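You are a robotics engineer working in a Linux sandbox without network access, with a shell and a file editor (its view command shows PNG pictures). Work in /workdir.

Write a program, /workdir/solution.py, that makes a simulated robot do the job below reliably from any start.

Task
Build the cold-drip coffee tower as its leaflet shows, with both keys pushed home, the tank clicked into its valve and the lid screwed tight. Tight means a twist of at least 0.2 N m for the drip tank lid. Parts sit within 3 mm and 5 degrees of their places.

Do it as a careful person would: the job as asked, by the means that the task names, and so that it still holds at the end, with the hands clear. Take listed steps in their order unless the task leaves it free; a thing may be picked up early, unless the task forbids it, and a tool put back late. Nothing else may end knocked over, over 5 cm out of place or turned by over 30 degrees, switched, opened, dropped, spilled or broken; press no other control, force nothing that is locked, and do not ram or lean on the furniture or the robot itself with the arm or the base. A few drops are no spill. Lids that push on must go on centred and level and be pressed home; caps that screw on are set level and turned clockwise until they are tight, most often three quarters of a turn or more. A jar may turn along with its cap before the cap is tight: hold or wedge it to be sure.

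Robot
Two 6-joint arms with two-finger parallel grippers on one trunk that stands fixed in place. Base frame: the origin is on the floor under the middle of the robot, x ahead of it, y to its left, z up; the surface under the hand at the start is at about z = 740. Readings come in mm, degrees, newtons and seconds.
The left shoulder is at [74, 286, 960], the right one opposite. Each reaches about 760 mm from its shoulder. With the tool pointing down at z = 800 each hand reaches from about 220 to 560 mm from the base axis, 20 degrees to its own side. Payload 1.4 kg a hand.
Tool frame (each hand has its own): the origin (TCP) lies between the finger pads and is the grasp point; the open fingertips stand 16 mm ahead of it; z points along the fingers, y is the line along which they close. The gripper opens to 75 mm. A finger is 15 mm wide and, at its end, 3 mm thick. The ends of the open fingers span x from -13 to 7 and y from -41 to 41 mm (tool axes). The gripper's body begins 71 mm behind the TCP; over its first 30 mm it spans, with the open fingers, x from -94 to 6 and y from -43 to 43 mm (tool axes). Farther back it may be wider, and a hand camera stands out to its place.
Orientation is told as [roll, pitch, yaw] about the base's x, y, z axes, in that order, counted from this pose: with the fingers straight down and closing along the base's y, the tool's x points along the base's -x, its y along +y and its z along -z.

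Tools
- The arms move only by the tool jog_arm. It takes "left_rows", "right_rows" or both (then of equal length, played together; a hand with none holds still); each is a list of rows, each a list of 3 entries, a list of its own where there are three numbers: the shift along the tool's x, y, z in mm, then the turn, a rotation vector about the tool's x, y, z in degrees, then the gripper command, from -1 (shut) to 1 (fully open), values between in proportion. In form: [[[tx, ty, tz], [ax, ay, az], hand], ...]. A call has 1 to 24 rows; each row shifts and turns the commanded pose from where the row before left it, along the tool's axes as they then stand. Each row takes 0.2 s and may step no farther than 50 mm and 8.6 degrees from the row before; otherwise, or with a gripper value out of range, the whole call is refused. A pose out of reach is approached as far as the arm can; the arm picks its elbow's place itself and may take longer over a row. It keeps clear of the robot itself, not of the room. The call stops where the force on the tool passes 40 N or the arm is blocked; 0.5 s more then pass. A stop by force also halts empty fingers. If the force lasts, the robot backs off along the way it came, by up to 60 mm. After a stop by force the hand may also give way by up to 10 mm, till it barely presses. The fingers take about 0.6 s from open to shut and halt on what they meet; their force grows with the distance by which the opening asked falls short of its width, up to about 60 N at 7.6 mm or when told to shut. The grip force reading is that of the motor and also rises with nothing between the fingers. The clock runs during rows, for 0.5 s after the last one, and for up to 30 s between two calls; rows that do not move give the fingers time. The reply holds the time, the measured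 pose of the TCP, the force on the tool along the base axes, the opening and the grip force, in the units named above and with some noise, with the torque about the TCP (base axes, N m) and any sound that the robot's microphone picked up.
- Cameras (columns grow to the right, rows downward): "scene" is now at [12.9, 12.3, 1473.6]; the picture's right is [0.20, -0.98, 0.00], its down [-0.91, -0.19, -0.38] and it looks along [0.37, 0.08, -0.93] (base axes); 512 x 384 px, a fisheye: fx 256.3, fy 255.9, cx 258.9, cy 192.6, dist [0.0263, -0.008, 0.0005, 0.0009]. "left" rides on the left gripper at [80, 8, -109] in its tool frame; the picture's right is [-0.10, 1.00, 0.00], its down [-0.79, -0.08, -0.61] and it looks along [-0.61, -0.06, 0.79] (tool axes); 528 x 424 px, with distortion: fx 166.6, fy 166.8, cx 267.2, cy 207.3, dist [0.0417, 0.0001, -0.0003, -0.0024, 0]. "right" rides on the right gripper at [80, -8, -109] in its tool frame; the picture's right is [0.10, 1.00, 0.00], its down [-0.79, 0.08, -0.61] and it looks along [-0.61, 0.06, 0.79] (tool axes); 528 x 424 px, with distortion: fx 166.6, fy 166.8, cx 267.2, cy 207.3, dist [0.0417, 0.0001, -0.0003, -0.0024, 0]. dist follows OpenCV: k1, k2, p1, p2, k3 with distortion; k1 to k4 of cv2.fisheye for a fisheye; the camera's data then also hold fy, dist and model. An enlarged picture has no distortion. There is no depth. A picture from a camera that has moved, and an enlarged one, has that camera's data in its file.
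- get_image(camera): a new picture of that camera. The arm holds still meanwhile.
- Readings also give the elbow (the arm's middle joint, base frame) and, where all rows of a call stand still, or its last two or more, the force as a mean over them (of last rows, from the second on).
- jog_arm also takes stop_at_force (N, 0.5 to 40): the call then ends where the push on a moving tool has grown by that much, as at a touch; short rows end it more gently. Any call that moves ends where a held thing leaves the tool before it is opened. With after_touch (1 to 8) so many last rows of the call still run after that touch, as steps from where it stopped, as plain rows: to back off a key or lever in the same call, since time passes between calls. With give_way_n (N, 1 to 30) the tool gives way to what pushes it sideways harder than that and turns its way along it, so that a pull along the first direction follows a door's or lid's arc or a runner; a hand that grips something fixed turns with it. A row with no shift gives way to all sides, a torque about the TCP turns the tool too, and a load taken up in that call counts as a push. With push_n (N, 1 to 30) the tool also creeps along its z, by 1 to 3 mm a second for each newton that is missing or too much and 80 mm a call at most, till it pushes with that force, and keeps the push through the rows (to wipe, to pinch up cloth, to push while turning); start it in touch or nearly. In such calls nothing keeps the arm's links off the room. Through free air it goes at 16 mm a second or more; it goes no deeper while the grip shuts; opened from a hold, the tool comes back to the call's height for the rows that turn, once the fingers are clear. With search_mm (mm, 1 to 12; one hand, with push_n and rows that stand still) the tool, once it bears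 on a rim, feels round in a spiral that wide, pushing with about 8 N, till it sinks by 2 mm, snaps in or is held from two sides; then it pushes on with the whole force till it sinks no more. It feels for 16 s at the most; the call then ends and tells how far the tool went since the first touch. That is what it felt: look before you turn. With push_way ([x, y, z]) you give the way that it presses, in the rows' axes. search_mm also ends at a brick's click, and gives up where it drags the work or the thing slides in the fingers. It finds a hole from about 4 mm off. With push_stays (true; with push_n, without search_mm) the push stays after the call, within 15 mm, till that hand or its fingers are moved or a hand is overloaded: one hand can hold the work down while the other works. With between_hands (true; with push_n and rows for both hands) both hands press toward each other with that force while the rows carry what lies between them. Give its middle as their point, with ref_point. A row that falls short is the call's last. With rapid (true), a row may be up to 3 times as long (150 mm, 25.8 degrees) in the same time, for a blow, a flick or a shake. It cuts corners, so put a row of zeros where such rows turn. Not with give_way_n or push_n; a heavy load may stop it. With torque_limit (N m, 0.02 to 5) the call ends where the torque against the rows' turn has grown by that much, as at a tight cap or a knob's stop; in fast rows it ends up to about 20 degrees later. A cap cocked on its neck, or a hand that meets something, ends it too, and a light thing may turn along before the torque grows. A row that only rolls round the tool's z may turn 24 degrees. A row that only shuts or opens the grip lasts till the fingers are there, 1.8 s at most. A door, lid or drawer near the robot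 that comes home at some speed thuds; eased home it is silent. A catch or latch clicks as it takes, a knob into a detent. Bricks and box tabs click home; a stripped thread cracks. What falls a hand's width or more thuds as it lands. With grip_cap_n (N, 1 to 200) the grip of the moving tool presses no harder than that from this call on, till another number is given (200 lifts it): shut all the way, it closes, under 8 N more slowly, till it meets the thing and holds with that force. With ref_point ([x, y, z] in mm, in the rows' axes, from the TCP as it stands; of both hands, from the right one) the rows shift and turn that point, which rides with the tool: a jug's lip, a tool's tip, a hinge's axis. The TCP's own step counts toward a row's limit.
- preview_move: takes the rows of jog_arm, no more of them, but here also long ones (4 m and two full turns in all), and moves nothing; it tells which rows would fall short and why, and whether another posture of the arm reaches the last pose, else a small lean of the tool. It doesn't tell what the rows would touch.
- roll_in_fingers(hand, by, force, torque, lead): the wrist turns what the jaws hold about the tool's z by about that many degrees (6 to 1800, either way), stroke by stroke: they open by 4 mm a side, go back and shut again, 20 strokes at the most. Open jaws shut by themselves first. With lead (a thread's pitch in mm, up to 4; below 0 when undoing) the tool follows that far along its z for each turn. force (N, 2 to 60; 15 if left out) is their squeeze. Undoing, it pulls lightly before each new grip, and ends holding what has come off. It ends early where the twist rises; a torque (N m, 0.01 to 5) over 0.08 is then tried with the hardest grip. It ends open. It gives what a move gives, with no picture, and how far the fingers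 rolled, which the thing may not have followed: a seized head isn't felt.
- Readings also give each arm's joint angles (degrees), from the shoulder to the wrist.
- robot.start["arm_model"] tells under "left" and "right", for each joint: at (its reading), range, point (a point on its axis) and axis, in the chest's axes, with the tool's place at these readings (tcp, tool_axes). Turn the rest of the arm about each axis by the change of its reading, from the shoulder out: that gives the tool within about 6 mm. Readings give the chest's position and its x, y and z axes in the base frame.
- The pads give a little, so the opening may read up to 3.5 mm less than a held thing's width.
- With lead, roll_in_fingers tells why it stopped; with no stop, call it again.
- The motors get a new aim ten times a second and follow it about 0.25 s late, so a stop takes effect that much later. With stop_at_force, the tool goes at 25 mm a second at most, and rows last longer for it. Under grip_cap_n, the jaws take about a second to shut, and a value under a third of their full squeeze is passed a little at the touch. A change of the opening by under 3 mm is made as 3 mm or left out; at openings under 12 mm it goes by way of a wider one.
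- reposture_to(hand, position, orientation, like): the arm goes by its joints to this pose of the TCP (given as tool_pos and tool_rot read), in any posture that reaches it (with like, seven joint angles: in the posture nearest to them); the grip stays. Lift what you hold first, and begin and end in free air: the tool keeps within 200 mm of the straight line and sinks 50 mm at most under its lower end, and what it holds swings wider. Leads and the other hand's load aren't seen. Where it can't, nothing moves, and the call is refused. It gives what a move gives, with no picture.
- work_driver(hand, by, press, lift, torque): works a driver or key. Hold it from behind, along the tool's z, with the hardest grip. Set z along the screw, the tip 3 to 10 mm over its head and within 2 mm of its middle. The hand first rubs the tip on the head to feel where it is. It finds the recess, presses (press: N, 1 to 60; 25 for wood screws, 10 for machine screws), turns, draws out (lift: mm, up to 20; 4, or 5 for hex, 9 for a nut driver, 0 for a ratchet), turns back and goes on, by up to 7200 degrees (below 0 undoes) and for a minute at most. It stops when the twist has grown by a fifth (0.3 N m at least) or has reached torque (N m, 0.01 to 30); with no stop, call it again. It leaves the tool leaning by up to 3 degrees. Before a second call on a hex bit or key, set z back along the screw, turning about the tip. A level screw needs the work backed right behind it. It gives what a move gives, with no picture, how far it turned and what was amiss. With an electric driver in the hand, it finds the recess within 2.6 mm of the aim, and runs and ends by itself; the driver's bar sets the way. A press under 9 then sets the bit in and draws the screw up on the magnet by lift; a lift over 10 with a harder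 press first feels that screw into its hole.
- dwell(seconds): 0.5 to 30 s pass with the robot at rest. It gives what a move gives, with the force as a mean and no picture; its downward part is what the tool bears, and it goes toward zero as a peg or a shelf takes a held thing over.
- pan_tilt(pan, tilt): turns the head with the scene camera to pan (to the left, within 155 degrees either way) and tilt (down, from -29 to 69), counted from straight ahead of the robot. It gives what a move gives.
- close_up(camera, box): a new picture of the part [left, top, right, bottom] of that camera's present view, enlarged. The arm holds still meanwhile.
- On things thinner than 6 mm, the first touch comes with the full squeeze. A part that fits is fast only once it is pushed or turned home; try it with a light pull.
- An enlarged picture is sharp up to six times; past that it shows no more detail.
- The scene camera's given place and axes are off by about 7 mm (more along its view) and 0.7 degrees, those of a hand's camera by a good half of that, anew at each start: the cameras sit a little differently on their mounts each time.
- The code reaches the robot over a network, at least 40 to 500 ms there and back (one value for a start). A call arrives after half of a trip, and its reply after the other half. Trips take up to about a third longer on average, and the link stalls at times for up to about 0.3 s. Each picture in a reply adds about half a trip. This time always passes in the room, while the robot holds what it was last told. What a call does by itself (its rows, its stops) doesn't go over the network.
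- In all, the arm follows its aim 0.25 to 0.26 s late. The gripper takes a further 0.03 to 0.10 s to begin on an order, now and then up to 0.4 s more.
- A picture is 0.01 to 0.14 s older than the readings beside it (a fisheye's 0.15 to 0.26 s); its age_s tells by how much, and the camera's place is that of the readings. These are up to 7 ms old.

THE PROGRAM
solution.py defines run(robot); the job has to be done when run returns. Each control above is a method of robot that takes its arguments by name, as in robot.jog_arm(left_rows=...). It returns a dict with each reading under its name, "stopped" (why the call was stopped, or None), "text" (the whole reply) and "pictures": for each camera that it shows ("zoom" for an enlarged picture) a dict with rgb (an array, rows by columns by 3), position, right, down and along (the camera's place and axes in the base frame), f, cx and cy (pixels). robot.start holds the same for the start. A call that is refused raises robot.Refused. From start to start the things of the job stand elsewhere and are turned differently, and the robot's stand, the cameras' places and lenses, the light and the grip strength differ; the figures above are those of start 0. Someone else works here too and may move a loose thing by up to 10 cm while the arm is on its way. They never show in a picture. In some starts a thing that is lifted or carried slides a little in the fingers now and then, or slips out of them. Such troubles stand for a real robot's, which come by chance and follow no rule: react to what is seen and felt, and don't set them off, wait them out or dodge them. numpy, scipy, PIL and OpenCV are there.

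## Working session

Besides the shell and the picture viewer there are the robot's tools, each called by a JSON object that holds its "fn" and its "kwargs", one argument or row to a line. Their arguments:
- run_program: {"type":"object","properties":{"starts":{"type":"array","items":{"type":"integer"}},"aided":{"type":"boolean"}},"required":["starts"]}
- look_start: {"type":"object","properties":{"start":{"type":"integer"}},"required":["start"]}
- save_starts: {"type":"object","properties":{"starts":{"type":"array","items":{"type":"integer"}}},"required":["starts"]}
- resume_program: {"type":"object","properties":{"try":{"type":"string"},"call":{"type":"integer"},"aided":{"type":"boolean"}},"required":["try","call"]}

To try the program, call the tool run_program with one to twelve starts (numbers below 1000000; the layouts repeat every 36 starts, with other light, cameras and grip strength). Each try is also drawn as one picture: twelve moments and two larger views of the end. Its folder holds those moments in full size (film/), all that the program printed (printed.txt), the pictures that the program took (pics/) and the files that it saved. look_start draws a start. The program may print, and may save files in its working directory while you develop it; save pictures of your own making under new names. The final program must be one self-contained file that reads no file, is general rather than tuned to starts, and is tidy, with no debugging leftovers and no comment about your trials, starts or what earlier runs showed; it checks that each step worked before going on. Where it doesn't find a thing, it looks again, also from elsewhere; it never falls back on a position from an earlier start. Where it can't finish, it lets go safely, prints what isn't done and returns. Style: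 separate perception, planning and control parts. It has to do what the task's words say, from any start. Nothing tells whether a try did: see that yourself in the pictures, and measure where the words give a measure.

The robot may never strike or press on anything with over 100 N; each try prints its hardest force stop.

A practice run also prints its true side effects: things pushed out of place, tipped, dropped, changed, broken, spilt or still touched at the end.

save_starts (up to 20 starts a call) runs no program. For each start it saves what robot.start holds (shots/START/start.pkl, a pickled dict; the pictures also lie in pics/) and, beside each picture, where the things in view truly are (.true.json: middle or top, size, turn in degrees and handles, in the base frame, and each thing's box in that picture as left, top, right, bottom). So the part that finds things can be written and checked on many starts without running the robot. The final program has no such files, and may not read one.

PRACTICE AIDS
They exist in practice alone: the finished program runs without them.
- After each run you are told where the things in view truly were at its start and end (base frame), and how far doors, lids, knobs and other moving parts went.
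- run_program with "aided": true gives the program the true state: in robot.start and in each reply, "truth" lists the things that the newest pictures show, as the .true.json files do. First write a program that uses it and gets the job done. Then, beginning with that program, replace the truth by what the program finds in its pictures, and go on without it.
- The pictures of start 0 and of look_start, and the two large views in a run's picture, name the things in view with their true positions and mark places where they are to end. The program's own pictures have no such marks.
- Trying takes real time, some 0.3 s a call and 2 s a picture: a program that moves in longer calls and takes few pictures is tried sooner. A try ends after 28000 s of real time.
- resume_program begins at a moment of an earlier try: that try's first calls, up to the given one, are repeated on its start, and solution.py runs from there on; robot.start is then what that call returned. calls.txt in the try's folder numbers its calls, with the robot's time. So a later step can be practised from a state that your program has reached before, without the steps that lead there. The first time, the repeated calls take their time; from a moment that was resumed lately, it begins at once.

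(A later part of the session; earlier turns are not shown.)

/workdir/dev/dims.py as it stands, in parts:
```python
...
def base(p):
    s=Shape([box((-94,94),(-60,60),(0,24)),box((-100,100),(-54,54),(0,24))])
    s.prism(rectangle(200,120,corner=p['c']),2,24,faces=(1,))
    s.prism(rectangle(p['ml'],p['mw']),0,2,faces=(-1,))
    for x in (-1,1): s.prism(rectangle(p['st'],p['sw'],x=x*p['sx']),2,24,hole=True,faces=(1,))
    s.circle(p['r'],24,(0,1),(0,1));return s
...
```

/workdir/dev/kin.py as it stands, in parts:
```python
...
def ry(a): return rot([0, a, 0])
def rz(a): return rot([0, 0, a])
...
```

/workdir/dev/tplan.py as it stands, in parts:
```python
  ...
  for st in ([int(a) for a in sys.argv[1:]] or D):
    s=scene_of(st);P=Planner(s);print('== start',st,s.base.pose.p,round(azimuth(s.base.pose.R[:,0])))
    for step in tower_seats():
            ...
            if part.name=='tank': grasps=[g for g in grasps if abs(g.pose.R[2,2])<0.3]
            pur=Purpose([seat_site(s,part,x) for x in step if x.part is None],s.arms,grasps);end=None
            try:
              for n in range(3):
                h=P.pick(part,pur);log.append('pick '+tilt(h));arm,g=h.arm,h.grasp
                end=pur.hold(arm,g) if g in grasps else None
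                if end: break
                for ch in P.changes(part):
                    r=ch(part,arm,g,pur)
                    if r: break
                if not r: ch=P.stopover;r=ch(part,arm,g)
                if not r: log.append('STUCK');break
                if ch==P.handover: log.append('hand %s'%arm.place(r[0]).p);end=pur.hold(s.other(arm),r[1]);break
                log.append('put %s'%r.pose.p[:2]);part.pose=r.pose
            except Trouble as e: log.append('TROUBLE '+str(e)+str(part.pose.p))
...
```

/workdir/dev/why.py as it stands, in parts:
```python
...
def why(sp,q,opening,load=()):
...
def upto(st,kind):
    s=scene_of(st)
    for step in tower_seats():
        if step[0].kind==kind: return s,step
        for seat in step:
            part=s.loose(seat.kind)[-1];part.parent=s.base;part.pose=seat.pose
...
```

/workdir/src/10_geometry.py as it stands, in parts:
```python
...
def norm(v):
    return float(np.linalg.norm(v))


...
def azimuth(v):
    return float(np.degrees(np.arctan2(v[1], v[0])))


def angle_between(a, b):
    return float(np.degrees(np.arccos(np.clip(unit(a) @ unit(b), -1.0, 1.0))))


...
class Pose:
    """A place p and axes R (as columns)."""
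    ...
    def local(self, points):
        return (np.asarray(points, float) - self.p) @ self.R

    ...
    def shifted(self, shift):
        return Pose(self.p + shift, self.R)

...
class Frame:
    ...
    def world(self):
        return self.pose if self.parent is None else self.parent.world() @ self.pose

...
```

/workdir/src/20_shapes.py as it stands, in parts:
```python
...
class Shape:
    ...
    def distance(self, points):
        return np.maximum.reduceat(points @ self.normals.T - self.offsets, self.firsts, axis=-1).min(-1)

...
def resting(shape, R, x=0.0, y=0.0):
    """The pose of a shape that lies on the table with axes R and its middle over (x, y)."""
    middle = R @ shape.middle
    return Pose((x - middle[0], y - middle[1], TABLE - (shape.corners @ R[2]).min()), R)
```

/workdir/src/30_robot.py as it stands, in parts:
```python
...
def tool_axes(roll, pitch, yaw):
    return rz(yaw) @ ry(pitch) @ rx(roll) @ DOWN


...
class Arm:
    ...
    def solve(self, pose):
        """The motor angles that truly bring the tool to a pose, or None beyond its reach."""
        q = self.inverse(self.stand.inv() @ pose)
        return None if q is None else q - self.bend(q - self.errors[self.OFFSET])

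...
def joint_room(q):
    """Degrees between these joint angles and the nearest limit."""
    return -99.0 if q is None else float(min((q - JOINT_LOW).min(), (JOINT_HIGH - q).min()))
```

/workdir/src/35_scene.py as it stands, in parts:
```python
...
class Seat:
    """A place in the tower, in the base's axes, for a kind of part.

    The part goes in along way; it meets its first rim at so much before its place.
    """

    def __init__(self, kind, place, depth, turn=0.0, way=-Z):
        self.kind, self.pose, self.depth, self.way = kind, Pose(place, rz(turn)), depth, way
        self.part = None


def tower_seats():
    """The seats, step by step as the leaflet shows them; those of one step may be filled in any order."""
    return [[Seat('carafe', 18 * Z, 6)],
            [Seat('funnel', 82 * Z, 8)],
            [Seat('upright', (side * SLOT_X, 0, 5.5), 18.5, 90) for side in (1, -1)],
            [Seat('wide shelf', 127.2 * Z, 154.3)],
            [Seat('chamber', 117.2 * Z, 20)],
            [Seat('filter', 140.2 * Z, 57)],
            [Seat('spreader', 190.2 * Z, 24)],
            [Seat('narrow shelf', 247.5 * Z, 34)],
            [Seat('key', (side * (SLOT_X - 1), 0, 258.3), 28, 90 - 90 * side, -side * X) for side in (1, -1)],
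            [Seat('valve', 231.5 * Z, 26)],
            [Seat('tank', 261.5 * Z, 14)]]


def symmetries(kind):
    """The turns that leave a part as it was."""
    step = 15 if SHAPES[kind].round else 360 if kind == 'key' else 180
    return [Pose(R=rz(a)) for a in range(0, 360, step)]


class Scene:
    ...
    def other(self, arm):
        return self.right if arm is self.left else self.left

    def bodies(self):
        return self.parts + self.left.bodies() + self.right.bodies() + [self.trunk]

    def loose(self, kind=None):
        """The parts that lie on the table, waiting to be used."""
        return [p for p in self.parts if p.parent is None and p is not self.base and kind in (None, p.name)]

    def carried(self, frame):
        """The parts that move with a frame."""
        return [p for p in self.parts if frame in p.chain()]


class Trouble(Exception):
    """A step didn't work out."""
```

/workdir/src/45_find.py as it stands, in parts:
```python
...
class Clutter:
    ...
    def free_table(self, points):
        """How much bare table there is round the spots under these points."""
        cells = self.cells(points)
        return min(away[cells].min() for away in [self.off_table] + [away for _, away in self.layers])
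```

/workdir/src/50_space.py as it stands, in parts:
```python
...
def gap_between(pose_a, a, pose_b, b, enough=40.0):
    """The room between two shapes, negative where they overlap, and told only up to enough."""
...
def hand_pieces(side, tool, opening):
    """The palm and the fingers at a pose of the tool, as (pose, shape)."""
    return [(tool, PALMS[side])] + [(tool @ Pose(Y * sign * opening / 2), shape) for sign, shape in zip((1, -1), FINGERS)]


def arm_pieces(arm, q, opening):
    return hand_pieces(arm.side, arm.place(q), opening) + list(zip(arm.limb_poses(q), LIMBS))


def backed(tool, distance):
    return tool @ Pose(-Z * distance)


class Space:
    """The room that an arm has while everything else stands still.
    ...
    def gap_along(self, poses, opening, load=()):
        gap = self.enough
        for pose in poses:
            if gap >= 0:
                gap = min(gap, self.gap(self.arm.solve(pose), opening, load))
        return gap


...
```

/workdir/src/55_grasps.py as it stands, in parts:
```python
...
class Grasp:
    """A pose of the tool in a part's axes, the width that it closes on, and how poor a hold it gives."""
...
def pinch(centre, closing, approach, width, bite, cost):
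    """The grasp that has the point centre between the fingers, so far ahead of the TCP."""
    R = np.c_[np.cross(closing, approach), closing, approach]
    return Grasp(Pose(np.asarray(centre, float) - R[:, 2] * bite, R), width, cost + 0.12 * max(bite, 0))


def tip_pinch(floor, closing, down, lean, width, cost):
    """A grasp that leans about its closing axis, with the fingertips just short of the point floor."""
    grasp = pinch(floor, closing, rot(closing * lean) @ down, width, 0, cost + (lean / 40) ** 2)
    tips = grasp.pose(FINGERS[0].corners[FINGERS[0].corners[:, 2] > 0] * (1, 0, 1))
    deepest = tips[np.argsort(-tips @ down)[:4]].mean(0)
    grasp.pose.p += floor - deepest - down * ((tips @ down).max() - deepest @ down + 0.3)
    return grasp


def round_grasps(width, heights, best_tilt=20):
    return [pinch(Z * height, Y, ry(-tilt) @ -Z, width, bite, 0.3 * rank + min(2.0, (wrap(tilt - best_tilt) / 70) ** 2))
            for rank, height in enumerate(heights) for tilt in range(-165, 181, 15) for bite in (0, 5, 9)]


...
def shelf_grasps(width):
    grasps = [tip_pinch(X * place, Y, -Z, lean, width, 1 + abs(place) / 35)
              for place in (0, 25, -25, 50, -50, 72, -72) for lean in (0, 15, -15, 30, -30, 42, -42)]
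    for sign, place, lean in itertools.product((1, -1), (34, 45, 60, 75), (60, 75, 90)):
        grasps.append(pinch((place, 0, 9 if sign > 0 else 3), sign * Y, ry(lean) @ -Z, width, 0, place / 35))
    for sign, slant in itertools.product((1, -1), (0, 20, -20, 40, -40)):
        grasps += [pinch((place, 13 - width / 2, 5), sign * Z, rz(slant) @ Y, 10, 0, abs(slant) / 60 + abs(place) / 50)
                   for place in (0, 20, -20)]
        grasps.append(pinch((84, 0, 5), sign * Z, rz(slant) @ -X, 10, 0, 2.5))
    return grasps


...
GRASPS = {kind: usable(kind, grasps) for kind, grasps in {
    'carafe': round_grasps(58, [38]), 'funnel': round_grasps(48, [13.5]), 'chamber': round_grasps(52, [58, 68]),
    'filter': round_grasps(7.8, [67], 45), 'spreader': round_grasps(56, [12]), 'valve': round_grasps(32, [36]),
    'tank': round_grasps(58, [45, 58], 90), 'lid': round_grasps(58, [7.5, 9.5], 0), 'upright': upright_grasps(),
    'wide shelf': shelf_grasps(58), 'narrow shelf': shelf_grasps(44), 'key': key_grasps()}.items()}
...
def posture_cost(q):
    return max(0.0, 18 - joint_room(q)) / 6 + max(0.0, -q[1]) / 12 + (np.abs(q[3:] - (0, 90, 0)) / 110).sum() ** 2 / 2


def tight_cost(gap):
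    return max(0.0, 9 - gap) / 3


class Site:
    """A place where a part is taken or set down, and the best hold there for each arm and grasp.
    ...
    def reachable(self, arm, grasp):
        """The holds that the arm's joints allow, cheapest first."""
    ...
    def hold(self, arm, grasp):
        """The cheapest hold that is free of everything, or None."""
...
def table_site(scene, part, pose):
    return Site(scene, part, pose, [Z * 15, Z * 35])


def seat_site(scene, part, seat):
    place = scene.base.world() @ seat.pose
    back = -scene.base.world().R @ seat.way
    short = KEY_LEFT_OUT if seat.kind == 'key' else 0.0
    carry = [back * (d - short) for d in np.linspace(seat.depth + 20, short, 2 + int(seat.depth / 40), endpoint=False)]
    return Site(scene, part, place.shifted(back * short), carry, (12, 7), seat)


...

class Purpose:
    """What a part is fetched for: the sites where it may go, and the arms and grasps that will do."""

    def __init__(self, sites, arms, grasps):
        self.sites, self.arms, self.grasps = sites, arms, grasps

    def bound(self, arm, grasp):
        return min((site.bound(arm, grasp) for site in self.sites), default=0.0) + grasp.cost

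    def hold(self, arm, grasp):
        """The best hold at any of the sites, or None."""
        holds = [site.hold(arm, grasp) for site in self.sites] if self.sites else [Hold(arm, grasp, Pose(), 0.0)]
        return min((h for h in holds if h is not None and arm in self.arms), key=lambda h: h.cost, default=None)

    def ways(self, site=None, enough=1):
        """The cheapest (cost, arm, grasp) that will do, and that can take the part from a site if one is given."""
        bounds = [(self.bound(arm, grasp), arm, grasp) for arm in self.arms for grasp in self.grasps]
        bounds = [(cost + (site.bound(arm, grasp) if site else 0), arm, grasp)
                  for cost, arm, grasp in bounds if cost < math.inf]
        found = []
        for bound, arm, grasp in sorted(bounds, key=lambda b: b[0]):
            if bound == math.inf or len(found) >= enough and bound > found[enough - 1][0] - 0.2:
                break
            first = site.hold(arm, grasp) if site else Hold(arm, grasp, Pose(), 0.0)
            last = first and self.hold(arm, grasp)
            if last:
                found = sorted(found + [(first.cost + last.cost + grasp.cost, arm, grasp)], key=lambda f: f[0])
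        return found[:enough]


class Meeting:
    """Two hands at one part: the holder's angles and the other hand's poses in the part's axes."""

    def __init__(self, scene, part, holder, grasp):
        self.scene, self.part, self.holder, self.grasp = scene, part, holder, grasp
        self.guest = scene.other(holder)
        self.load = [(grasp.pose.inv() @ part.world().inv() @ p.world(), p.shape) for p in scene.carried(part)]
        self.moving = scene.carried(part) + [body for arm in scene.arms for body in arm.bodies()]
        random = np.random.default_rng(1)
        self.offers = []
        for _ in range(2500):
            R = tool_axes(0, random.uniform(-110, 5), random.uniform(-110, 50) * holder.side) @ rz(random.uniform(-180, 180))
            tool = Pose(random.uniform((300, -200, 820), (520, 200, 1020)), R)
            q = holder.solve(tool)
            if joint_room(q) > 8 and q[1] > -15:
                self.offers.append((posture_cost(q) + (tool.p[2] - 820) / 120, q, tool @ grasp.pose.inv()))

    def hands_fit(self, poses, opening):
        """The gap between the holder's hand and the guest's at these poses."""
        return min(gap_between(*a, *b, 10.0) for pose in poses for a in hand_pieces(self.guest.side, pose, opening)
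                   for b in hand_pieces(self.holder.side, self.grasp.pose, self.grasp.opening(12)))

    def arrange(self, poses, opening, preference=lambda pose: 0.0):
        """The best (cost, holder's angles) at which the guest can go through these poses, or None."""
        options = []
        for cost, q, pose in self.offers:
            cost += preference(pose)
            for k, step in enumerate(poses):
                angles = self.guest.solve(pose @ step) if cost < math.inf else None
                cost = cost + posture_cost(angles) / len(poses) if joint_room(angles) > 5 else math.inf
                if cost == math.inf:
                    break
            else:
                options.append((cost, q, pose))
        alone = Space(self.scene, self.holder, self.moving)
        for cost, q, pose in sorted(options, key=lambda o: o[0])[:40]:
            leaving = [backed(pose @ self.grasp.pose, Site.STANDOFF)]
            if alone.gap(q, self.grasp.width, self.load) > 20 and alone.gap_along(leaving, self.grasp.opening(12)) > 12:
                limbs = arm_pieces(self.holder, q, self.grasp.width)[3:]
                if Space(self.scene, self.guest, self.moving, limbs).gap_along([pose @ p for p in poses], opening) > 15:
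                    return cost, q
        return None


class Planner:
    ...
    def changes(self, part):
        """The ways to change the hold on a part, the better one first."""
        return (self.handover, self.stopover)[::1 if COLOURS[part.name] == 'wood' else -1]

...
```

```bash
cd /workdir; python3 - <<'EOF'
s=open('src/55_grasps.py').read()
s=s.replace('''    for sign, place, lean in itertools.product((1, -1), (34, 45, 60, 75), (60, 75, 90)):
        grasps.append(pinch((place, 0, 9 if sign > 0 else 3), sign * Y, ry(lean) @ -Z, width, 0, place / 35))
''','''    grasps += [tip_pinch(X * place + Z, Y, -Z, lean, width, place / 35) for place in (22, 35, 50, 65) for lean in (-60, -75, -88)]
''')
s=s.replace("width, 0, cost + (lean / 40) ** 2)","width, 0, cost + min(1.0, (lean / 40) ** 2))")
s=s.replace("    grasps += [tip_pinch(X * place + Z, Y, -Z, lean, width, place / 35) for place in (22, 35, 50, 65) for lean in (-60, -75, -88)]\n",
"    grasps += [tip_pinch(Z - X * place, Y, -Z, -lean, width, place / 35) for place in (22, 35, 50, 65) for lean in (60, 75, 88)]\n")
a=s.index('def seat_site');b=s.index('class Purpose')
s=s[:a]+'''def seat_site(scene, part, seat):
    place, back = scene.base.world() @ seat.pose, -scene.base.world().R @ seat.way
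    carry = np.linspace(seat.depth + 20 - seat.short, 0, 2 + int(seat.depth / 40), endpoint=False)
    return Site(scene, part, place.shifted(back * seat.short), [back * d for d in carry], (12, 7), seat)


'''+s[b:]
a=s.index('class Meeting');
s=s[:a]+'''class Meeting:
    """Finds where one arm can hold a part out for the other hand to work on."""

    def __init__(self, scene, part, holder):
        self.scene, self.part, self.holder, self.guest = scene, part, holder, scene.other(holder)
        self.moving = scene.carried(part) + [body for arm in scene.arms for body in arm.bodies()]
        random = np.random.default_rng(1)
        self.offers = []
        for roll, pitch, yaw, *place in random.uniform((-180, -110, -110, 300, -200, 820),
                                                       (180, 5, 50, 520, 200, 1020), (2500, 6)):
            tool = Pose(place, tool_axes(0, pitch, yaw * holder.side) @ rz(roll))
            q = holder.solve(tool)
            if joint_room(q) > 8 and q[1] > -15:
                self.offers.append((posture_cost(q) + (tool.p[2] - 820) / 120, q, tool))

    def hands_gap(self, grasp, poses, opening):
        """The gap between the holder's hand and the guest's at these poses (in the part's axes)."""
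        gap = 10.0
        for pose, own in itertools.product(poses, hand_pieces(self.holder.side, grasp.pose, grasp.opening(12))):
            for piece in hand_pieces(self.guest.side, pose, opening) if gap > 0 else ():
                gap = gap_between(*own, *piece, gap)
        return gap

    def arrange(self, grasp, poses, opening, preference=lambda pose: 0.0):
        """The best (cost, holder's angles) at which the guest can go through these poses, or None."""
        options, in_tool = [], grasp.pose.inv()
        for cost, q, tool in self.offers:
            pose = tool @ in_tool
            cost += preference(pose)
            for step in poses:
                angles = self.guest.solve(pose @ step) if cost < math.inf else None
                cost = cost + posture_cost(angles) / len(poses) if joint_room(angles) > 5 else math.inf
            if cost < math.inf:
                options.append((cost, q, pose))
        alone = Space(self.scene, self.holder, self.moving, enough=21.0)
        load = [(in_tool @ self.part.world().inv() @ p.world(), p.shape) for p in self.scene.carried(self.part)]
        for cost, q, pose in sorted(options, key=lambda o: o[0])[:60]:
            leaving = [backed(pose @ grasp.pose, Site.STANDOFF)]
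            if alone.gap(q, grasp.width, load) > 20 and alone.gap_along(leaving, grasp.opening(12)) > 12:
                beside = Space(self.scene, self.guest, self.moving, arm_pieces(self.holder, q, 0)[3:], 16.0)
                if beside.gap_along([pose @ step for step in poses], opening) > 15:
                    return cost, q
        return None


class Planner:
    """Plans how a part gets into a hand that can use it: straight off the table, by a handover or by a stopover.

    Holders, below, are lists of (cost, arm, grasp).
    """

    def __init__(self, scene, part, purpose):
        self.scene, self.part, self.purpose = scene, part, purpose
        self.changes = (self.handover, self.stopover)[::1 if COLOURS[part.name] == 'wood' else -1]

    def pick(self):
        """The best hold with which to take the part off the table."""
        if not self.purpose.ways():
            raise Trouble('no hand can bring the %s to its place' % self.part.name)
        site = table_site(self.scene, self.part, self.part.world())
        for _, arm, grasp in self.purpose.ways(site):
            return site.hold(arm, grasp)
        holders = Purpose([], [a for a in self.scene.arms if a.held is None], GRASPS[self.part.name]).ways(site, 30)
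        if not holders:
            raise Trouble('the %s is out of reach' % self.part.name)
        for change in self.changes:
            found = change(holders)
            if found:
                return site.hold(*found[0][1:])
        return site.hold(*holders[0][1:])

    def handover(self, holders):
        """The holder, its angles for the handover and the taker's grasp, or None."""
        options = []
        for taker in self.purpose.arms:
            givers = [holder for holder in holders if holder[1] is not taker]
            if taker.held is not None or not givers:
                continue
            meeting = Meeting(self.scene, self.part, givers[0][1])
            for cost, _, wanted in Purpose(self.purpose.sites, [taker], self.purpose.grasps).ways(enough=12):
                for turn in symmetries(self.part.name)[::3 if self.part.shape.round else 1]:
                    take = Grasp(turn @ wanted.pose, wanted.width, wanted.cost)
                    options += [(cost + giver[0], meeting, giver, take) for giver in givers]
        best, tried = None, 0
        for cost, meeting, giver, take in sorted(options, key=lambda o: o[0])[:1500]:
            if tried > 40 or best and (tried > 12 or cost + 3 > best[0]):
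                break
            grasp, opening = giver[2], take.opening(20)
            poses = [backed(take.pose, distance) for distance in (0, Site.STANDOFF, 25)]
            leaving = [grasp.pose @ backed(grasp.pose, d).inv() @ take.pose for d in (25, Site.STANDOFF)]
            gap = meeting.hands_gap(grasp, poses + leaving, opening)
            if gap > 5:
                tried += 1
                found = meeting.arrange(grasp, poses[:2], opening)
                if found and (best is None or cost + tight_cost(gap) + found[0] < best[0]):
                    best = (cost + tight_cost(gap) + found[0], giver, found[1], take)
        return best and best[1:]

    def stopover(self, holders, onward=True):
        """The holder and its hold for setting the part down where it can be taken for its purpose, or None."""
        ways = self.purpose.ways(enough=16) if onward else []
        best, tried = None, 0
        for cost, pose in self.bare_places()[:150]:
            if tried > (6 if best else 25):
                break
            site = table_site(self.scene, self.part, pose)
            hopes = [[h for h in group if site.reachable(*h[1:])] for group in (ways, holders)]
            if hopes[1] and (hopes[0] or not onward):
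                tried += 1
                take = next((h for h in hopes[0] if site.hold(*h[1:])), None)
                put = next((h for h in hopes[1] if site.hold(*h[1:])), None) if take or not onward else None
                if put:
                    cost += sum(h[0] + site.hold(*h[1:]).cost for h in (take, put) if h)
                    if best is None or cost < best[0]:
                        best = (cost, put, site.hold(*put[1:]))
        return best and best[1:]

    def bare_places(self):
        """(cost, pose) for the part on bare table before the robot, the roomier first."""
        part = self.part
        others = [(p.world(), p.shape) for p in self.scene.parts if p not in self.scene.carried(part)]
        rest, places = RESTS[part.name][0], []
        turns = [0] if part.shape.round and rest is STANDING else range(0, 360 if part.name in ('key', 'tank') else 180, 45)
        for x, y, yaw in itertools.product(range(230, 560, 30), range(-270, 271, 30), turns):
            pose = resting(part.shape, rz(yaw) @ rest, x, y)
            points = pose(part.shape.cloud[::4])
            room = self.scene.clutter.free_table(points)
            for at, shape in others:
                if room > 15 and norm(at(shape.middle) - points.mean(0)) < shape.radius + part.shape.radius + 60:
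                    room = min(room, shape.distance(at.local(points)).min())
            if room > 15:
                places.append((max(0.0, 60 - room) / 15 + math.hypot(x - 330, y) / 150, pose))
        return sorted(places, key=lambda p: p[0])
'''
s=s.replace("'filter': round_grasps(7.8, [67], 45)","'filter': round_grasps(7.8, [68], 45)")
open('src/55_grasps.py','w').write(s)
s=open('src/35_scene.py').read()
s=s.replace('''    The part goes in along way; it meets its first rim at so much before its place.
''','''    The part goes in along way, meets its first rim at depth before its place, and is let go at short before it.
''')
s=s.replace("turn=0.0, way=-Z):","turn=0.0, way=-Z, short=0.0):").replace("        self.part = None\n","        self.short, self.part = short, None\n")
s=s.replace("140.2 * Z, 57)","140.2 * Z, 57, short=5)").replace("-side * X) for","-side * X, 12) for")
open('src/35_scene.py','w').write(s)
s=open('dev/tplan.py').read()
s=s.replace("P=Planner(s);","").replace(";end=None\n",";end=None;P=Planner(s,part,pur)\n").replace("P.pick(part,pur)","P.pick()").replace("P.changes(part)","P.changes").replace("r=ch(part,arm,g,pur)","r=ch([(0,arm,g)])").replace("r=ch(part,arm,g)","r=ch([(0,arm,g)],False)")
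s=s.replace("arm.place(r[0]).p);end=pur.hold(s.other(arm),r[1])","arm.place(r[1]).p);end=pur.hold(s.other(arm),r[2])").replace("r.pose.p[:2]);part.pose=r.pose","r[1].pose.p[:2]);part.pose=r[1].pose")
open('dev/tplan.py','w').write(s)
EOF
export OMP_NUM_THREADS=1; timeout 200 python3 dev/tplan.py 0 7 > /tmp/a.txt 2>&1 & timeout 200 python3 dev/tplan.py 5 13 > /tmp/b.txt 2>&1; wait; cat /tmp/a.txt /tmp/b.txt
```

```text
load 0.8 {'carafe': 72, 'funnel': 72, 'chamber': 131, 'filter': 53, 'spreader': 72, 'valve': 72, 'tank': 144, 'lid': 144, 'upright': 126, 'wide shelf': 94, 'narrow shelf': 94, 'key': 68}
== start 0 [405.  48. 740.] 78
  carafe        0.1s pick r t30 w58@[ 0.  0. 38.] c0.0 -> r t30 w58@[ 0.  0. 38.] c0.0
  funnel        3.6s pick r t15 w48@[-2.  0. 22.] c0.4 -> r t15 w48@[-2.  0. 22.] c2.1
  upright       0.1s pick l t15 w56@[  0. -11. 105.] c2.6 -> l t75 w56@[  0. -11. 105.] c1.2
  upright       0.9s pick l t0 w36@[  0.  -3. 138.] c1.7 | hand [ 349. -154.  933.] -> r t60 w12@[  0.   0. 190.] c1.0
  wide shelf    1.0s pick l t30 w58@[-0.  0. 18.] c1.9 | hand [ 491. -175.  917.] -> r t75 w58@[46. -0. 12.] c1.4
  chamber       1.7s pick r t45 w52@[ 4.  0. 62.] c1.0 -> r t45 w52@[ 4.  0. 62.] c4.8
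  filter        0.5s pick r t60 w8@[-8.  0. 72.] c0.1 -> r t60 w8@[-8.  0. 72.] c1.2
  spreader      0.5s TROUBLE no hand can bring the spreader to its place[265. -29. 740.] -> FAIL
  narrow shelf  0.7s pick l t42 w44@[-3.  0. 17.] c2.4 | hand [ 491. -175.  917.] -> r t60 w44@[43. -0. 15.] c0.4
  key           3.9s pick r t0 w14@[14.  0. 26.] c0.0 | put [260. -30.] | pick l t0 w14@[14.  0. 26.] c0.3 | put [290. 180.] | pick l t0 w14@[14.  0. 26.] c0.3 | put [290. 180.] -> FAIL
  key           4.0s pick l t0 w14@[14.  0. 26.] c0.1 | put [260.  30.] | pick r t0 w14@[14.  0. 26.] c0.2 | put [260.  60.] | pick r t0 w14@[14.  0. 26.] c0.5 | put [260.  60.] -> FAIL
  valve        15.4s pick r t30 w32@[ 0.  0. 36.] c0.0 | put [290. 150.] | pick l t15 w32@[ 0.  0. 36.] c0.0 | put [290. 150.] | pick l t15 w32@[ 0.  0. 36.] c0.0 | put [290. 150.] -> FAIL
  tank          0.1s pick r t0 w58@[ 0.  0. 45.] c0.5 -> r t90 w58@[ 0.  0. 45.] c0.1
== start 7 [442.  98. 740.] 83
  carafe        0.1s pick r t30 w58@[ 0.  0. 38.] c0.1 -> r t30 w58@[ 0.  0. 38.] c0.1
  funnel        2.1s pick l t30 w48@[-4.  0. 21.] c0.7 -> l t30 w48@[-4.  0. 21.] c2.0
  upright       0.1s pick l t15 w56@[  0. -11. 105.] c2.1 -> l t75 w56@[  0. -11. 105.] c1.6
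  upright       0.7s pick l t15 w56@[  0. -12.  96.] c0.1 | hand [ 355. -173.  844.] -> r t90 w12@[  0.   0. 150.] c0.7
  wide shelf    1.0s pick l t15 w58@[46.  0. 18.] c1.5 | hand [316. 148. 994.] -> r t90 w10@[  0. -16.   5.] c2.3
  chamber      12.0s pick r t30 w52@[ 0.  0. 58.] c0.0 | put [320.   0.] | pick l t30 w52@[ 0.  0. 58.] c0.0 | put [320.   0.] | pick l t30 w52@[ 0.  0. 58.] c0.0 | put [320.   0.] -> FAIL
  filter        0.5s pick l t60 w8@[-8.  0. 72.] c0.0 -> l t60 w8@[-8.  0. 72.] c0.9
  spreader      0.5s TROUBLE no hand can bring the spreader to its place[ 417. -332.  740.] -> FAIL
  narrow shelf  0.0s TROUBLE the narrow shelf is out of reach[710. 137. 740.] -> FAIL
  key           3.1s pick r t0 w14@[14.  0. 26.] c0.2 | put [ 470. -180.] | pick r t0 w14@[14.  0. 26.] c0.2 | put [ 470. -180.] | pick r t0 w14@[14.  0. 26.] c0.2 | put [ 470. -180.] -> FAIL
  key           3.2s pick r t0 w14@[14.  0. 26.] c0.6 | put [470. -90.] | pick r t0 w14@[14.  0. 26.] c0.2 | put [470. -90.] | pick r t0 w14@[14.  0. 26.] c0.2 | put [470. -90.] -> FAIL
  valve        11.4s pick r t30 w32@[-4.  0. 44.] c0.0 | put [470. -90.] | pick r t30 w32@[ 0.  0. 36.] c0.0 | put [470. -90.] | pick r t30 w32@[ 0.  0. 36.] c0.0 | put [470. -90.] -> FAIL
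  tank          0.2s pick r t33 w58@[-9.  0. 56.] c3.3 -> r t105 w58@[-9.  0. 56.] c0.4
load 0.8 {'carafe': 72, 'funnel': 72, 'chamber': 131, 'filter': 53, 'spreader': 72, 'valve': 72, 'tank': 144, 'lid': 144, 'upright': 126, 'wide shelf': 94, 'narrow shelf': 94, 'key': 68}
== start 5 [427. -20. 740.] -176
  carafe        0.2s pick l t30 w58@[ 0.  0. 38.] c0.0 -> l t30 w58@[ 0.  0. 38.] c0.0
  funnel        2.9s pick r t15 w48@[-2.  0. 22.] c0.4 -> r t15 w48@[-2.  0. 22.] c2.0
  upright       0.2s pick l t0 w36@[  0.  -3. 226.] c1.8 -> l t90 w36@[  0.  -3. 226.] c0.5
  upright       0.1s pick l t15 w36@[  0.  -4. 143.] c1.8 -> l t75 w36@[  0.  -4. 143.] c0.6
  wide shelf    1.1s pick l t15 w58@[ 5.  0. 17.] c2.1 | hand [429. 186. 935.] -> r t75 w58@[-33.   0.  12.] c2.2
  chamber       1.6s pick r t45 w52@[ 4.  0. 62.] c1.3 -> r t45 w52@[ 4.  0. 62.] c4.6
  filter        0.5s pick r t45 w8@[-6.  0. 74.] c0.0 -> r t45 w8@[-6.  0. 74.] c1.5
  spreader      0.5s TROUBLE no hand can bring the spreader to its place[ 338. -393.  740.] -> FAIL
  narrow shelf  0.1s pick r t42 w44@[-28.   0.  17.] c2.2 -> r t42 w44@[-28.   0.  17.] c0.4
  key           4.5s pick r t0 w14@[14.  0. 26.] c0.1 | put [ 290. -180.] | pick r t0 w14@[14.  0. 26.] c0.1 | put [ 290. -180.] | pick r t0 w14@[14.  0. 26.] c0.1 | put [ 290. -180.] -> FAIL
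  key           3.5s pick r t0 w14@[14.  0. 26.] c0.2 | put [ 290. -180.] | pick r t0 w14@[14.  0. 26.] c0.1 | put [ 290. -180.] | pick r t0 w14@[14.  0. 26.] c0.1 | put [ 290. -180.] -> FAIL
  valve        13.1s pick r t30 w32@[ 0.  0. 36.] c0.0 | put [ 290. -180.] | pick r t15 w32@[ 0.  0. 36.] c0.0 | put [ 290. -180.] | pick r t15 w32@[ 0.  0. 36.] c0.0 | put [ 290. -180.] -> FAIL
  tank          0.1s pick r t0 w58@[ 0.  0. 45.] c0.4 -> r t90 w58@[ 0.  0. 45.] c0.2
== start 13 [520.  85. 740.] 90
  carafe        0.1s pick r t45 w58@[ 0.  0. 38.] c0.0 -> r t45 w58@[ 0.  0. 38.] c0.0
  funnel        1.8s pick l t30 w48@[-4.  0. 21.] c0.7 -> l t30 w48@[-4.  0. 21.] c2.0
  upright       1.2s pick l t0 w56@[  0. -10. 100.] c2.1 | hand [419.  26. 985.] -> r t75 w36@[  0.   4. 143.] c0.3
  upright       0.8s pick l t15 w36@[  0.  -5. 134.] c1.6 | hand [317. -26. 823.] -> r t60 w12@[  0.   0. 190.] c0.2
  wide shelf    0.8s pick l t15 w58@[46.  0. 18.] c2.1 | hand [355. 123. 906.] -> r t90 w10@[  0. -16.   5.] c1.7
  chamber       9.8s pick r t45 w52@[ 0.  0. 58.] c0.0 | put [380. 150.] | pick l t30 w52@[ 0.  0. 58.] c0.0 | put [380. 150.] | pick l t30 w52@[ 0.  0. 58.] c0.0 | put [380. 150.] -> FAIL
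  filter        0.5s pick l t60 w8@[-8.  0. 72.] c0.0 -> l t60 w8@[-8.  0. 72.] c0.9
  spreader      0.4s TROUBLE no hand can bring the spreader to its place[ 385. -141.  740.] -> FAIL
  narrow shelf  0.0s TROUBLE the narrow shelf is out of reach[621.  91. 740.] -> FAIL
  key           0.3s TROUBLE the key is out of reach[531. 209. 740.] -> FAIL
  key           4.1s pick l t0 w14@[14.  0. 26.] c0.2 | put [380.   0.] | pick l t0 w14@[14.  0. 26.] c0.1 | put [380.   0.] | pick l t0 w14@[14.  0. 26.] c0.1 | put [380.   0.] -> FAIL
  valve        10.0s pick r t45 w32@[-4.  0. 40.] c0.1 | put [380.   0.] | pick r t30 w32@[ 0.  0. 36.] c0.0 | put [380.   0.] | pick r t30 w32@[ 0.  0. 36.] c0.0 | put [380.   0.] -> FAIL
  tank          1.5s pick r t30 w58@[ 0.  0. 45.] c0.0 | put [380.  78.] | pick l t0 w58@[ 0.  0. 45.] c0.4 -> l t90 w58@[ 0.  0. 45.] c0.1
```

```bash
cd /workdir; export OMP_NUM_THREADS=1; cat > /tmp/p.py <<'EOF'
import sys;sys.path.insert(0,'/workdir/dev')
from why import *
from collections import Counter
for st,kind in ((7,'chamber'),(7,'spreader'),(0,'key'),(0,'valve'),(0,'funnel')):
    s,step=upto(st,kind);part=s.loose(kind)[0];site=seat_site(s,part,step[0]);print('==',st,kind)
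    for a in s.arms:
        for g in GRASPS[kind]:
            hs=site.reachable(a,g)
            if not hs: continue
            t=angle_between(hs[0].tool.R[:,2],-Z)
            if t>80: continue
            sp=site.spaces[a];res=[]
            for h in hs:
                ws=[why(sp,a.solve(x),o) for x,o in ((h.tool,g.width),(h.tool,g.width+7),(h.tool.shifted(site.carry[0]),g.width),(backed(h.tool,55),g.width+7))]
                w=min(ws,key=lambda w:float(w.split()[1]) if ' ' in w else -99);res.append((float(w.split()[1]) if ' ' in w else -99,ws,round(azimuth(h.tool.R[:,2]))))
            b=max(res)
            if a.name=='left' and (kind!='chamber' or g.pose.p[2]<66) and t>10 and (kind!='funnel' or t<50 and hs[0].tool.R[2,0]<0): print(a.name,'t%.0f'%t,'up' if hs[0].tool.R[2,0]>0 else 'dn',g.width,g.pose.p,len(hs),b[2],b[1],site.hold(a,g) is not None)
EOF
timeout 200 python3 /tmp/p.py | cut -c1-150 | awk 'NR<110'
```

```text
load 0.7 {'carafe': 72, 'funnel': 72, 'chamber': 131, 'filter': 53, 'spreader': 72, 'valve': 72, 'tank': 144, 'lid': 144, 'upright': 126, 'wide shelf'
== 7 chamberTraceback (most recent call last):
  File "/tmp/p.py", line 15, in <module>
    w=min(ws,key=lambda w:float(w.split()[1]) if ' ' in w else -99);res.append((float(w.split()[1]) if ' ' in w else -99,ws,round(azimuth(h.tool.R[:,2]))))
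  File "/tmp/p.py", line 15, in <lambda>
    w=min(ws,key=lambda w:float(w.split()[1]) if ' ' in w else -99);res.append((float(w.split()[1]) if ' ' in w else -99,ws,round(azimuth(h.tool.R[:,2]))))
                          ~~~~~^^^^^^^^^^^^^^
ValueError: could not convert string to float: 'shelf'
```

```bash
cd /workdir; export OMP_NUM_THREADS=1; sed -i 's/w.split()\[1\]/w.split()[-1]/g' /tmp/p.py; timeout 200 python3 /tmp/p.py | cut -c1-150 | awk 'NR<110'
```

```text
load 0.7 {'carafe': 72, 'funnel': 72, 'chamber': 131, 'filter': 53, 'spreader': 72, 'valve': 72, 'tank': 144, 'lid': 144, 'upright': 126, 'wide shelf'
== 7 chamber
left t75 up 52 [ 0.  0. 58.] 2 38 ['f1/wide shelf -10', 'f1/wide shelf -11', 'f1/upright -6', 'f1/upright -5'] False
left t75 up 52 [ 5.  0. 59.] 2 -97 ['palm/wide shelf -10', 'palm/wide shelf -10', 'palm/upright -1', 'f1/upright 11'] False
left t75 up 52 [ 9.  0. 60.] 2 -97 ['palm/wide shelf -6', 'palm/wide shelf -6', 'palm/upright 3', 'f1/upright 11'] False
left t60 up 52 [ 0.  0. 58.] 4 38 ['palm/upright -6', 'palm/upright -6', 'f1/upright -6', 'f1/upright -4'] False
left t60 up 52 [ 4.  0. 60.] 3 38 ['f1/upright -6', 'f1/upright -5', 'f1/upright -6', 'f1/upright -6'] False
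left t60 up 52 [ 8.  0. 62.] 4 -97 ['palm/upright -6', 'palm/upright -6', 'palm/upright -6', 'f1/upright 11'] False
left t45 up 52 [ 0.  0. 58.] 5 38 ['palm/upright -12', 'palm/upright -12', 'f1/upright -12', 'f1/upright -5'] False
left t45 up 52 [ 4.  0. 62.] 5 38 ['palm/upright -12', 'palm/upright -12', 'f1/upright -11', 'f1/upright -5'] False
left t45 up 52 [ 6.  0. 64.] 5 38 ['palm/upright -9', 'palm/upright -9', 'f1/upright -10', 'f1/upright -6'] False
left t30 up 52 [ 0.  0. 58.] 5 38 ['palm/upright -13', 'palm/upright -13', 'palm/upright -12', 'f1/upright -7'] False
left t30 up 52 [ 2.  0. 62.] 5 38 ['palm/upright -13', 'palm/upright -13', 'palm/upright -13', 'f1/upright -6'] False
left t30 up 52 [ 4.  0. 66.] 5 38 ['palm/upright -13', 'palm/upright -13', 'f1/upright -10', 'f1/upright -7'] False
left t15 up 52 [ 0.  0. 58.] 6 38 ['palm/upright -13', 'palm/upright -13', 'palm/upright -13', 'f1/upright -12'] False
left t15 up 52 [ 1.  0. 63.] 6 53 ['palm/upright -14', 'palm/upright -14', 'palm/upright -12', 'f1/upright -11'] False
left t15 dn 52 [ 0.  0. 58.] 15 -7 ['f1/upright 1', 'f1/upright -3', 'f1/upright 1', 'f1/upright -0'] False
left t15 dn 52 [-1.  0. 63.] 15 -7 ['f1/upright 1', 'f1/upright -3', 'f1/upright 1', 'f1/upright 1'] False
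left t30 dn 52 [ 0.  0. 58.] 13 -7 ['f1/upright 1', 'f1/upright -3', 'f1/upright 1', 'f1/upright 2'] False
left t30 dn 52 [-2.  0. 62.] 13 -7 ['f1/upright 1', 'f1/upright -3', 'f1/upright 1', 'f1/upright 4'] False
left t30 dn 52 [-4.  0. 66.] 12 -7 ['f1/upright 1', 'f1/upright -3', 'f1/upright 2', 'f1/upright 6'] False
left t45 dn 52 [ 0.  0. 58.] 12 -7 ['f1/upright 1', 'f1/upright -3', 'f1/upright 2', 'f2/upright 11'] False
left t45 dn 52 [-4.  0. 62.] 12 -7 ['f1/upright 1', 'f1/upright -3', 'f1/upright 3', 'f2/upright 14'] False
left t45 dn 52 [-6.  0. 64.] 12 -7 ['f1/upright 1', 'f1/upright -3', 'f1/upright 4', 'f1/upright 16'] False
left t60 dn 52 [ 0.  0. 58.] 11 -7 ['f1/upright 1', 'f1/upright -3', 'f1/upright 5', 'f1/upright 18'] False
left t60 dn 52 [-4.  0. 60.] 11 -7 ['f1/upright 1', 'f1/upright -3', 'f1/upright 6', 'f2/upright 19'] False
left t60 dn 52 [-8.  0. 62.] 11 -7 ['f1/upright 2', 'f2/upright -0', 'f2/upright 7', 'f2/upright 21'] False
left t75 dn 52 [ 0.  0. 58.] 10 -7 ['f1/upright 8', 'f2/upright 5', 'f1/upright 10', 'f1/upright 20'] True
left t75 dn 52 [-5.  0. 59.] 10 -7 ['f2/upright 10', 'f1/upright 6', 'f1/upright 12', 'f2/upright 23'] True
left t75 dn 52 [-9.  0. 60.] 10 -7 ['f2/upright 10', 'f1/upright 8', 'f2/upright 13', 'f2/upright 27'] True
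== 7 spreader
left t75 up 56 [ 0.  0. 12.] 2 -97 ['palm/wide shelf -8', 'palm/wide shelf -8', 'palm/upright -6', 'f1/upright 13'] False
left t75 up 56 [ 5.  0. 13.] 2 -97 ['palm/wide shelf -3', 'palm/wide shelf -3', 'palm/upright -1', 'f2/upright 13'] False
left t75 up 56 [ 9.  0. 14.] 2 38 ['f1/upright -5', 'f1/upright -6', 'f1/upright -6', 'f1/upright -6'] False
left t60 up 56 [ 0.  0. 12.] 3 38 ['palm/upright -6', 'palm/upright -6', 'f1/upright -8', 'f1/upright -5'] False
left t60 up 56 [ 4.  0. 14.] 3 -97 ['palm/upright -7', 'palm/upright -7', 'palm/upright -6', 'f2/upright 13'] False
left t60 up 56 [ 8.  0. 16.] 4 -97 ['palm/upright -5', 'palm/upright -5', 'palm/upright -2', 'f1/upright 13'] False
left t45 up 56 [ 0.  0. 12.] 5 38 ['palm/upright -11', 'palm/upright -11', 'f1/upright -10', 'f1/upright -6'] False
left t45 up 56 [ 4.  0. 16.] 5 38 ['f1/upright -9', 'f1/upright -9', 'f1/upright -9', 'f1/upright -5'] False
left t45 up 56 [ 6.  0. 18.] 5 38 ['f1/upright -10', 'f1/upright -9', 'f1/upright -8', 'f1/upright -6'] False
left t30 up 56 [ 0.  0. 12.] 5 -97 ['palm/upright -13', 'palm/upright -13', 'palm/upright -0', 'f2/upright 13'] False
left t30 up 56 [ 2.  0. 16.] 5 -97 ['palm/upright -13', 'palm/upright -13', 'palm/upright 5', 'f2/upright 13'] False
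left t30 up 56 [ 4.  0. 20.] 5 38 ['palm/upright -12', 'palm/upright -12', 'f1/upright -6', 'f1/upright -6'] False
left t15 up 56 [ 0.  0. 12.] 4 38 ['palm/upright -12', 'f1/upright -12', 'f1/upright -5', 'f1/upright -7'] False
left t15 up 56 [ 1.  0. 17.] 4 38 ['palm/upright -12', 'palm/upright -12', 'f1/upright -6', 'f1/upright -5'] False
left t15 up 56 [ 2.  0. 21.] 4 38 ['palm/upright -12', 'palm/upright -12', 'f1/upright -5', 'f1/upright -6'] False
left t15 dn 56 [ 0.  0. 12.] 14 -82 ['palm/upright -2', 'palm/upright -2', 'f2/upright 11', 'f1/upright 13'] False
left t15 dn 56 [-1.  0. 17.] 13 -82 ['f2/upright 2', 'palm/upright 3', 'f2/upright 13', 'f1/upright 13'] False
left t15 dn 56 [-2.  0. 21.] 12 -82 ['f2/upright 2', 'f2/upright 4', 'f2/upright 16', 'f1/upright 14'] False
left t30 dn 56 [ 0.  0. 12.] 12 -97 ['palm/upright -1', 'palm/upright -1', 'palm/upright 15', 'f1/upright 13'] False
left t30 dn 56 [-2.  0. 16.] 12 -97 ['palm/upright -4', 'palm/upright -4', 'palm/upright 18', 'f1/upright 13'] False
left t30 dn 56 [-4.  0. 20.] 12 -97 ['palm/upright -4', 'palm/upright -4', 'palm/upright 18', 'f1/upright 13'] False
left t45 dn 56 [ 0.  0. 12.] 12 -7 ['f1/upright -1', 'f1/upright -5', 'f1/upright 7', 'f1/upright 15'] False
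left t45 dn 56 [-4.  0. 16.] 12 -7 ['f1/upright -1', 'f1/upright -5', 'f1/upright 9', 'f1/upright 15'] False
left t45 dn 56 [-6.  0. 18.] 11 -7 ['f1/upright -0', 'f1/upright -4', 'f1/upright 11', 'f1/upright 15'] False
left t60 dn 56 [ 0.  0. 12.] 11 -7 ['f1/upright 1', 'f1/upright -2', 'f1/upright 9', 'f1/upright 17'] False
left t60 dn 56 [-4.  0. 14.] 10 -7 ['f2/chamber 2', 'f2/upright 1', 'f1/upright 11', 'f1/upright 18'] False
left t60 dn 56 [-8.  0. 16.] 10 -7 ['f2/chamber 2', 'f1/upright 4', 'f2/upright 12', 'f2/upright 21'] False
left t75 dn 56 [ 0.  0. 12.] 10 -7 ['f2/chamber 2', 'f1/upright 5', 'f1/upright 11', 'f2/upright 18'] False
left t75 dn 56 [-5.  0. 13.] 10 -7 ['f2/chamber 2', 'f2/chamber 5', 'f2/upright 12', 'f2/chamber 22'] False
left t75 dn 56 [-9.  0. 14.] 10 -7 ['f2/chamber 2', 'f2/chamber 5', 'f1/upright 12', 'f2/upright 26'] False
== 0 key
left t75 dn 14 [14.  0. 16.] 1 -12 ['f2/upright 4', 'f2/upright 0', 'f2/narrow shelf 14', 'fold'] False
left t75 dn 14 [14.  6. 18.] 1 -12 ['f2/upright 5', 'f2/upright 2', 'f2/narrow shelf 15', 'fold'] False
left t60 dn 14 [14.  5. 20.] 1 -12 ['f2/upright 5', 'f2/upright 2', 'f2/narrow shelf 16', 'f2/upright 25'] False
left t30 up 16 [14.  0. 13.] 1 -102 ['f2/narrow shelf -3', 'f2/narrow shelf -3', 'joint', 'joint'] False
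left t30 up 16 [16.  0. 17.] 1 -102 ['f2/narrow shelf 1', 'f2/narrow shelf 1', 'joint', 'joint'] False
left t45 up 16 [14.  0. 13.] 1 -102 ['f2/narrow shelf -2', 'f2/narrow shelf -2', 'joint', 'joint'] False
left t45 up 16 [18.  0. 17.] 1 -102 ['f2/narrow shelf 2', 'f2/narrow shelf 2', 'joint', 'joint'] False
left t60 up 16 [14.  0. 13.] 1 -102 ['f2/narrow shelf -2', 'f2/narrow shelf -2', 'joint', 'joint'] False
== 0 valve
left t75 up 32 [ 0.  0. 36.] 2 -102 ['palm/key -14', 'palm/key -14', 'palm/narrow shelf -10', 'joint'] False
left t75 up 32 [ 5.  0. 37.] 2 -102 ['palm/narrow shelf -14', 'palm/narrow shelf -14', 'palm/narrow shelf -5', 'joint'] False
left t75 up 32 [ 9.  0. 38.] 2 -102 ['palm/narrow shelf -13', 'palm/narrow shelf -13', 'f2/narrow shelf -5', 'joint'] False
left t60 up 32 [ 0.  0. 36.] 2 33 ['f1/narrow shelf -7', 'f1/narrow shelf -7', 'f1/upright 8', 'f1/upright 5'] False
left t60 up 32 [ 4.  0. 38.] 2 -102 ['palm/key -7', 'palm/key -7', 'f1/upright 9', 'f2/upright 8'] False
left t60 up 32 [ 8.  0. 40.] 2 -102 ['f2/narrow shelf -5', 'palm/key -3', 'f2/key 9', 'f2/upright 8'] False
left t45 up 32 [ 0.  0. 36.] 3 -102 ['f2/narrow shelf -5', 'f2/narrow shelf -3', 'f1/key 15', 'f2/upright 11'] False
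left t45 up 32 [ 4.  0. 40.] 3 -102 ['f2/narrow shelf -2', 'f2/narrow shelf -2', 'f1/key 19', 'f2/upright 13'] False
left t45 up 32 [ 6.  0. 42.] 3 -102 ['f2/narrow shelf 1', 'f2/narrow shelf 1', 'f1/key 21', 'f2/upright 16'] False
left t30 up 32 [ 0.  0. 36.] 3 18 ['f1/narrow shelf -5', 'f1/narrow shelf -5', 'f1/upright 24', 'f1/upright 18'] False
left t30 up 32 [ 2.  0. 40.] 3 18 ['f1/narrow shelf -3', 'f1/narrow shelf -3', 'f1/upright 27', 'f1/upright 22'] False
left t30 up 32 [ 4.  0. 44.] 3 18 ['f1/narrow shelf 1', 'f1/narrow shelf 1', 'f1/upright 28', 'f1/upright 25'] False
left t15 up 32 [ 0.  0. 36.] 2 -102 ['f2/narrow shelf -5', 'f2/narrow shelf -3', 'joint', 'joint'] False
left t15 up 32 [ 1.  0. 41.] 1 -102 ['f2/narrow shelf -2', 'f2/narrow shelf -2', 'joint', 'joint'] False
left t15 dn 32 [ 0.  0. 36.] 6 -42 ['f2/narrow shelf -4', 'f2/narrow shelf -4', 'joint', 'joint'] False
left t15 dn 32 [-1.  0. 41.] 6 3 ['f2/narrow shelf -2', 'f2/narrow shelf -2', 'joint', 'joint'] False
left t15 dn 32 [-2.  0. 45.] 4 -12 ['f2/narrow shelf 1', 'f2/narrow shelf 1', 'joint', 'joint'] False
left t30 dn 32 [ 0.  0. 36.] 10 3 ['f2/narrow shelf -4', 'f2/narrow shelf -4', 'f2/key 22', 'f2/upright 23'] False
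left t30 dn 32 [-2.  0. 40.] 10 18 ['f2/narrow shelf -3', 'f2/narrow shelf -3', 'f2/key 29', 'f2/upright 20'] False
left t30 dn 32 [-4.  0. 44.] 10 -12 ['f2/narrow shelf 0', 'f2/narrow shelf 0', 'f2/key 31', 'f1/upright 30'] False
left t45 dn 32 [ 0.  0. 36.] 10 -57 ['f2/narrow shelf -4', 'f2/narrow shelf -4', 'f2/upright 28', 'f1/upright 12'] False
left t45 dn 32 [-4.  0. 40.] 10 -27 ['f2/narrow shelf -3', 'f2/narrow shelf -3', 'f2/key 26', 'f1/upright 21'] False
left t45 dn 32 [-6.  0. 42.] 10 3 ['f2/narrow shelf 0', 'f2/narrow shelf 0', 'f2/key 30', 'f2/upright 21'] False
left t60 dn 32 [ 0.  0. 36.] 10 -72 ['f2/narrow shelf -4', 'f2/narrow shelf -4', 'f2/upright 30', 'f1/upright 3'] False
left t60 dn 32 [-4.  0. 38.] 10 -27 ['f2/narrow shelf -2', 'f2/narrow shelf -2', 'f2/key 27', 'f1/upright 20'] False
left t60 dn 32 [-8.  0. 40.] 10 -27 ['f2/narrow shelf 0', 'f2/narrow shelf 0', 'f2/key 29', 'f1/upright 21'] False
left t75 dn 32 [ 0.  0. 36.] 10 -12 ['f2/narrow shelf -1', 'f2/narrow shelf -1', 'f2/upright 29', 'f2/narrow shelf 17'] False
left t75 dn 32 [-5.  0. 37.] 10 3 ['f2/narrow shelf 0', 'f2/narrow shelf 0', 'f2/upright 28', 'f2/narrow shelf 15'] False
left t75 dn 32 [-9.  0. 38.] 10 3 ['f2/narrow shelf 1', 'f2/narrow shelf 1', 'f2/upright 29', 'f2/narrow shelf 19'] False
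== 0 funnel
left t15 dn 48 [ 0.  0. 14.] 16 78 ['f2/carafe 2', 'f2/carafe 4', 'f2/carafe 14', 'fore/base 36'] False
left t15 dn 48 [-1.  0. 18.] 16 63 ['f2/carafe 3', 'f2/carafe 7', 'f2/carafe 18', 'fore/base 36'] True
left t15 dn 48 [-2.  0. 22.] 16 48 ['f2/carafe 3', 'f2/carafe 7', 'f2/carafe 21', 'fore/base 36'] True
left t30 dn 48 [ 0.  0. 14.] 14 48 ['f2/carafe 1', 'f2/carafe 4', 'f1/carafe 12', 'f2/carafe 33'] False
left t30 dn 48 [-2.  0. 18.] 14 33 ['f2/carafe 3', 'f2/carafe 6', 'f2/carafe 17', 'fore/base 36'] True
left t30 dn 48 [-4.  0. 21.] 14 63 ['f2/carafe 3', 'f2/carafe 7', 'f2/carafe 19', 'fore/base 36'] True
left t45 dn 48 [ 0.  0. 14.] 13 33 ['f2/carafe 3', 'f2/carafe 6', 'f2/carafe 13', 'f2/carafe 28'] True
left t45 dn 48 [-4.  0. 17.] 13 33 ['f2/carafe 3', 'f2/carafe 6', 'f2/carafe 17', 'f2/carafe 32'] True
```

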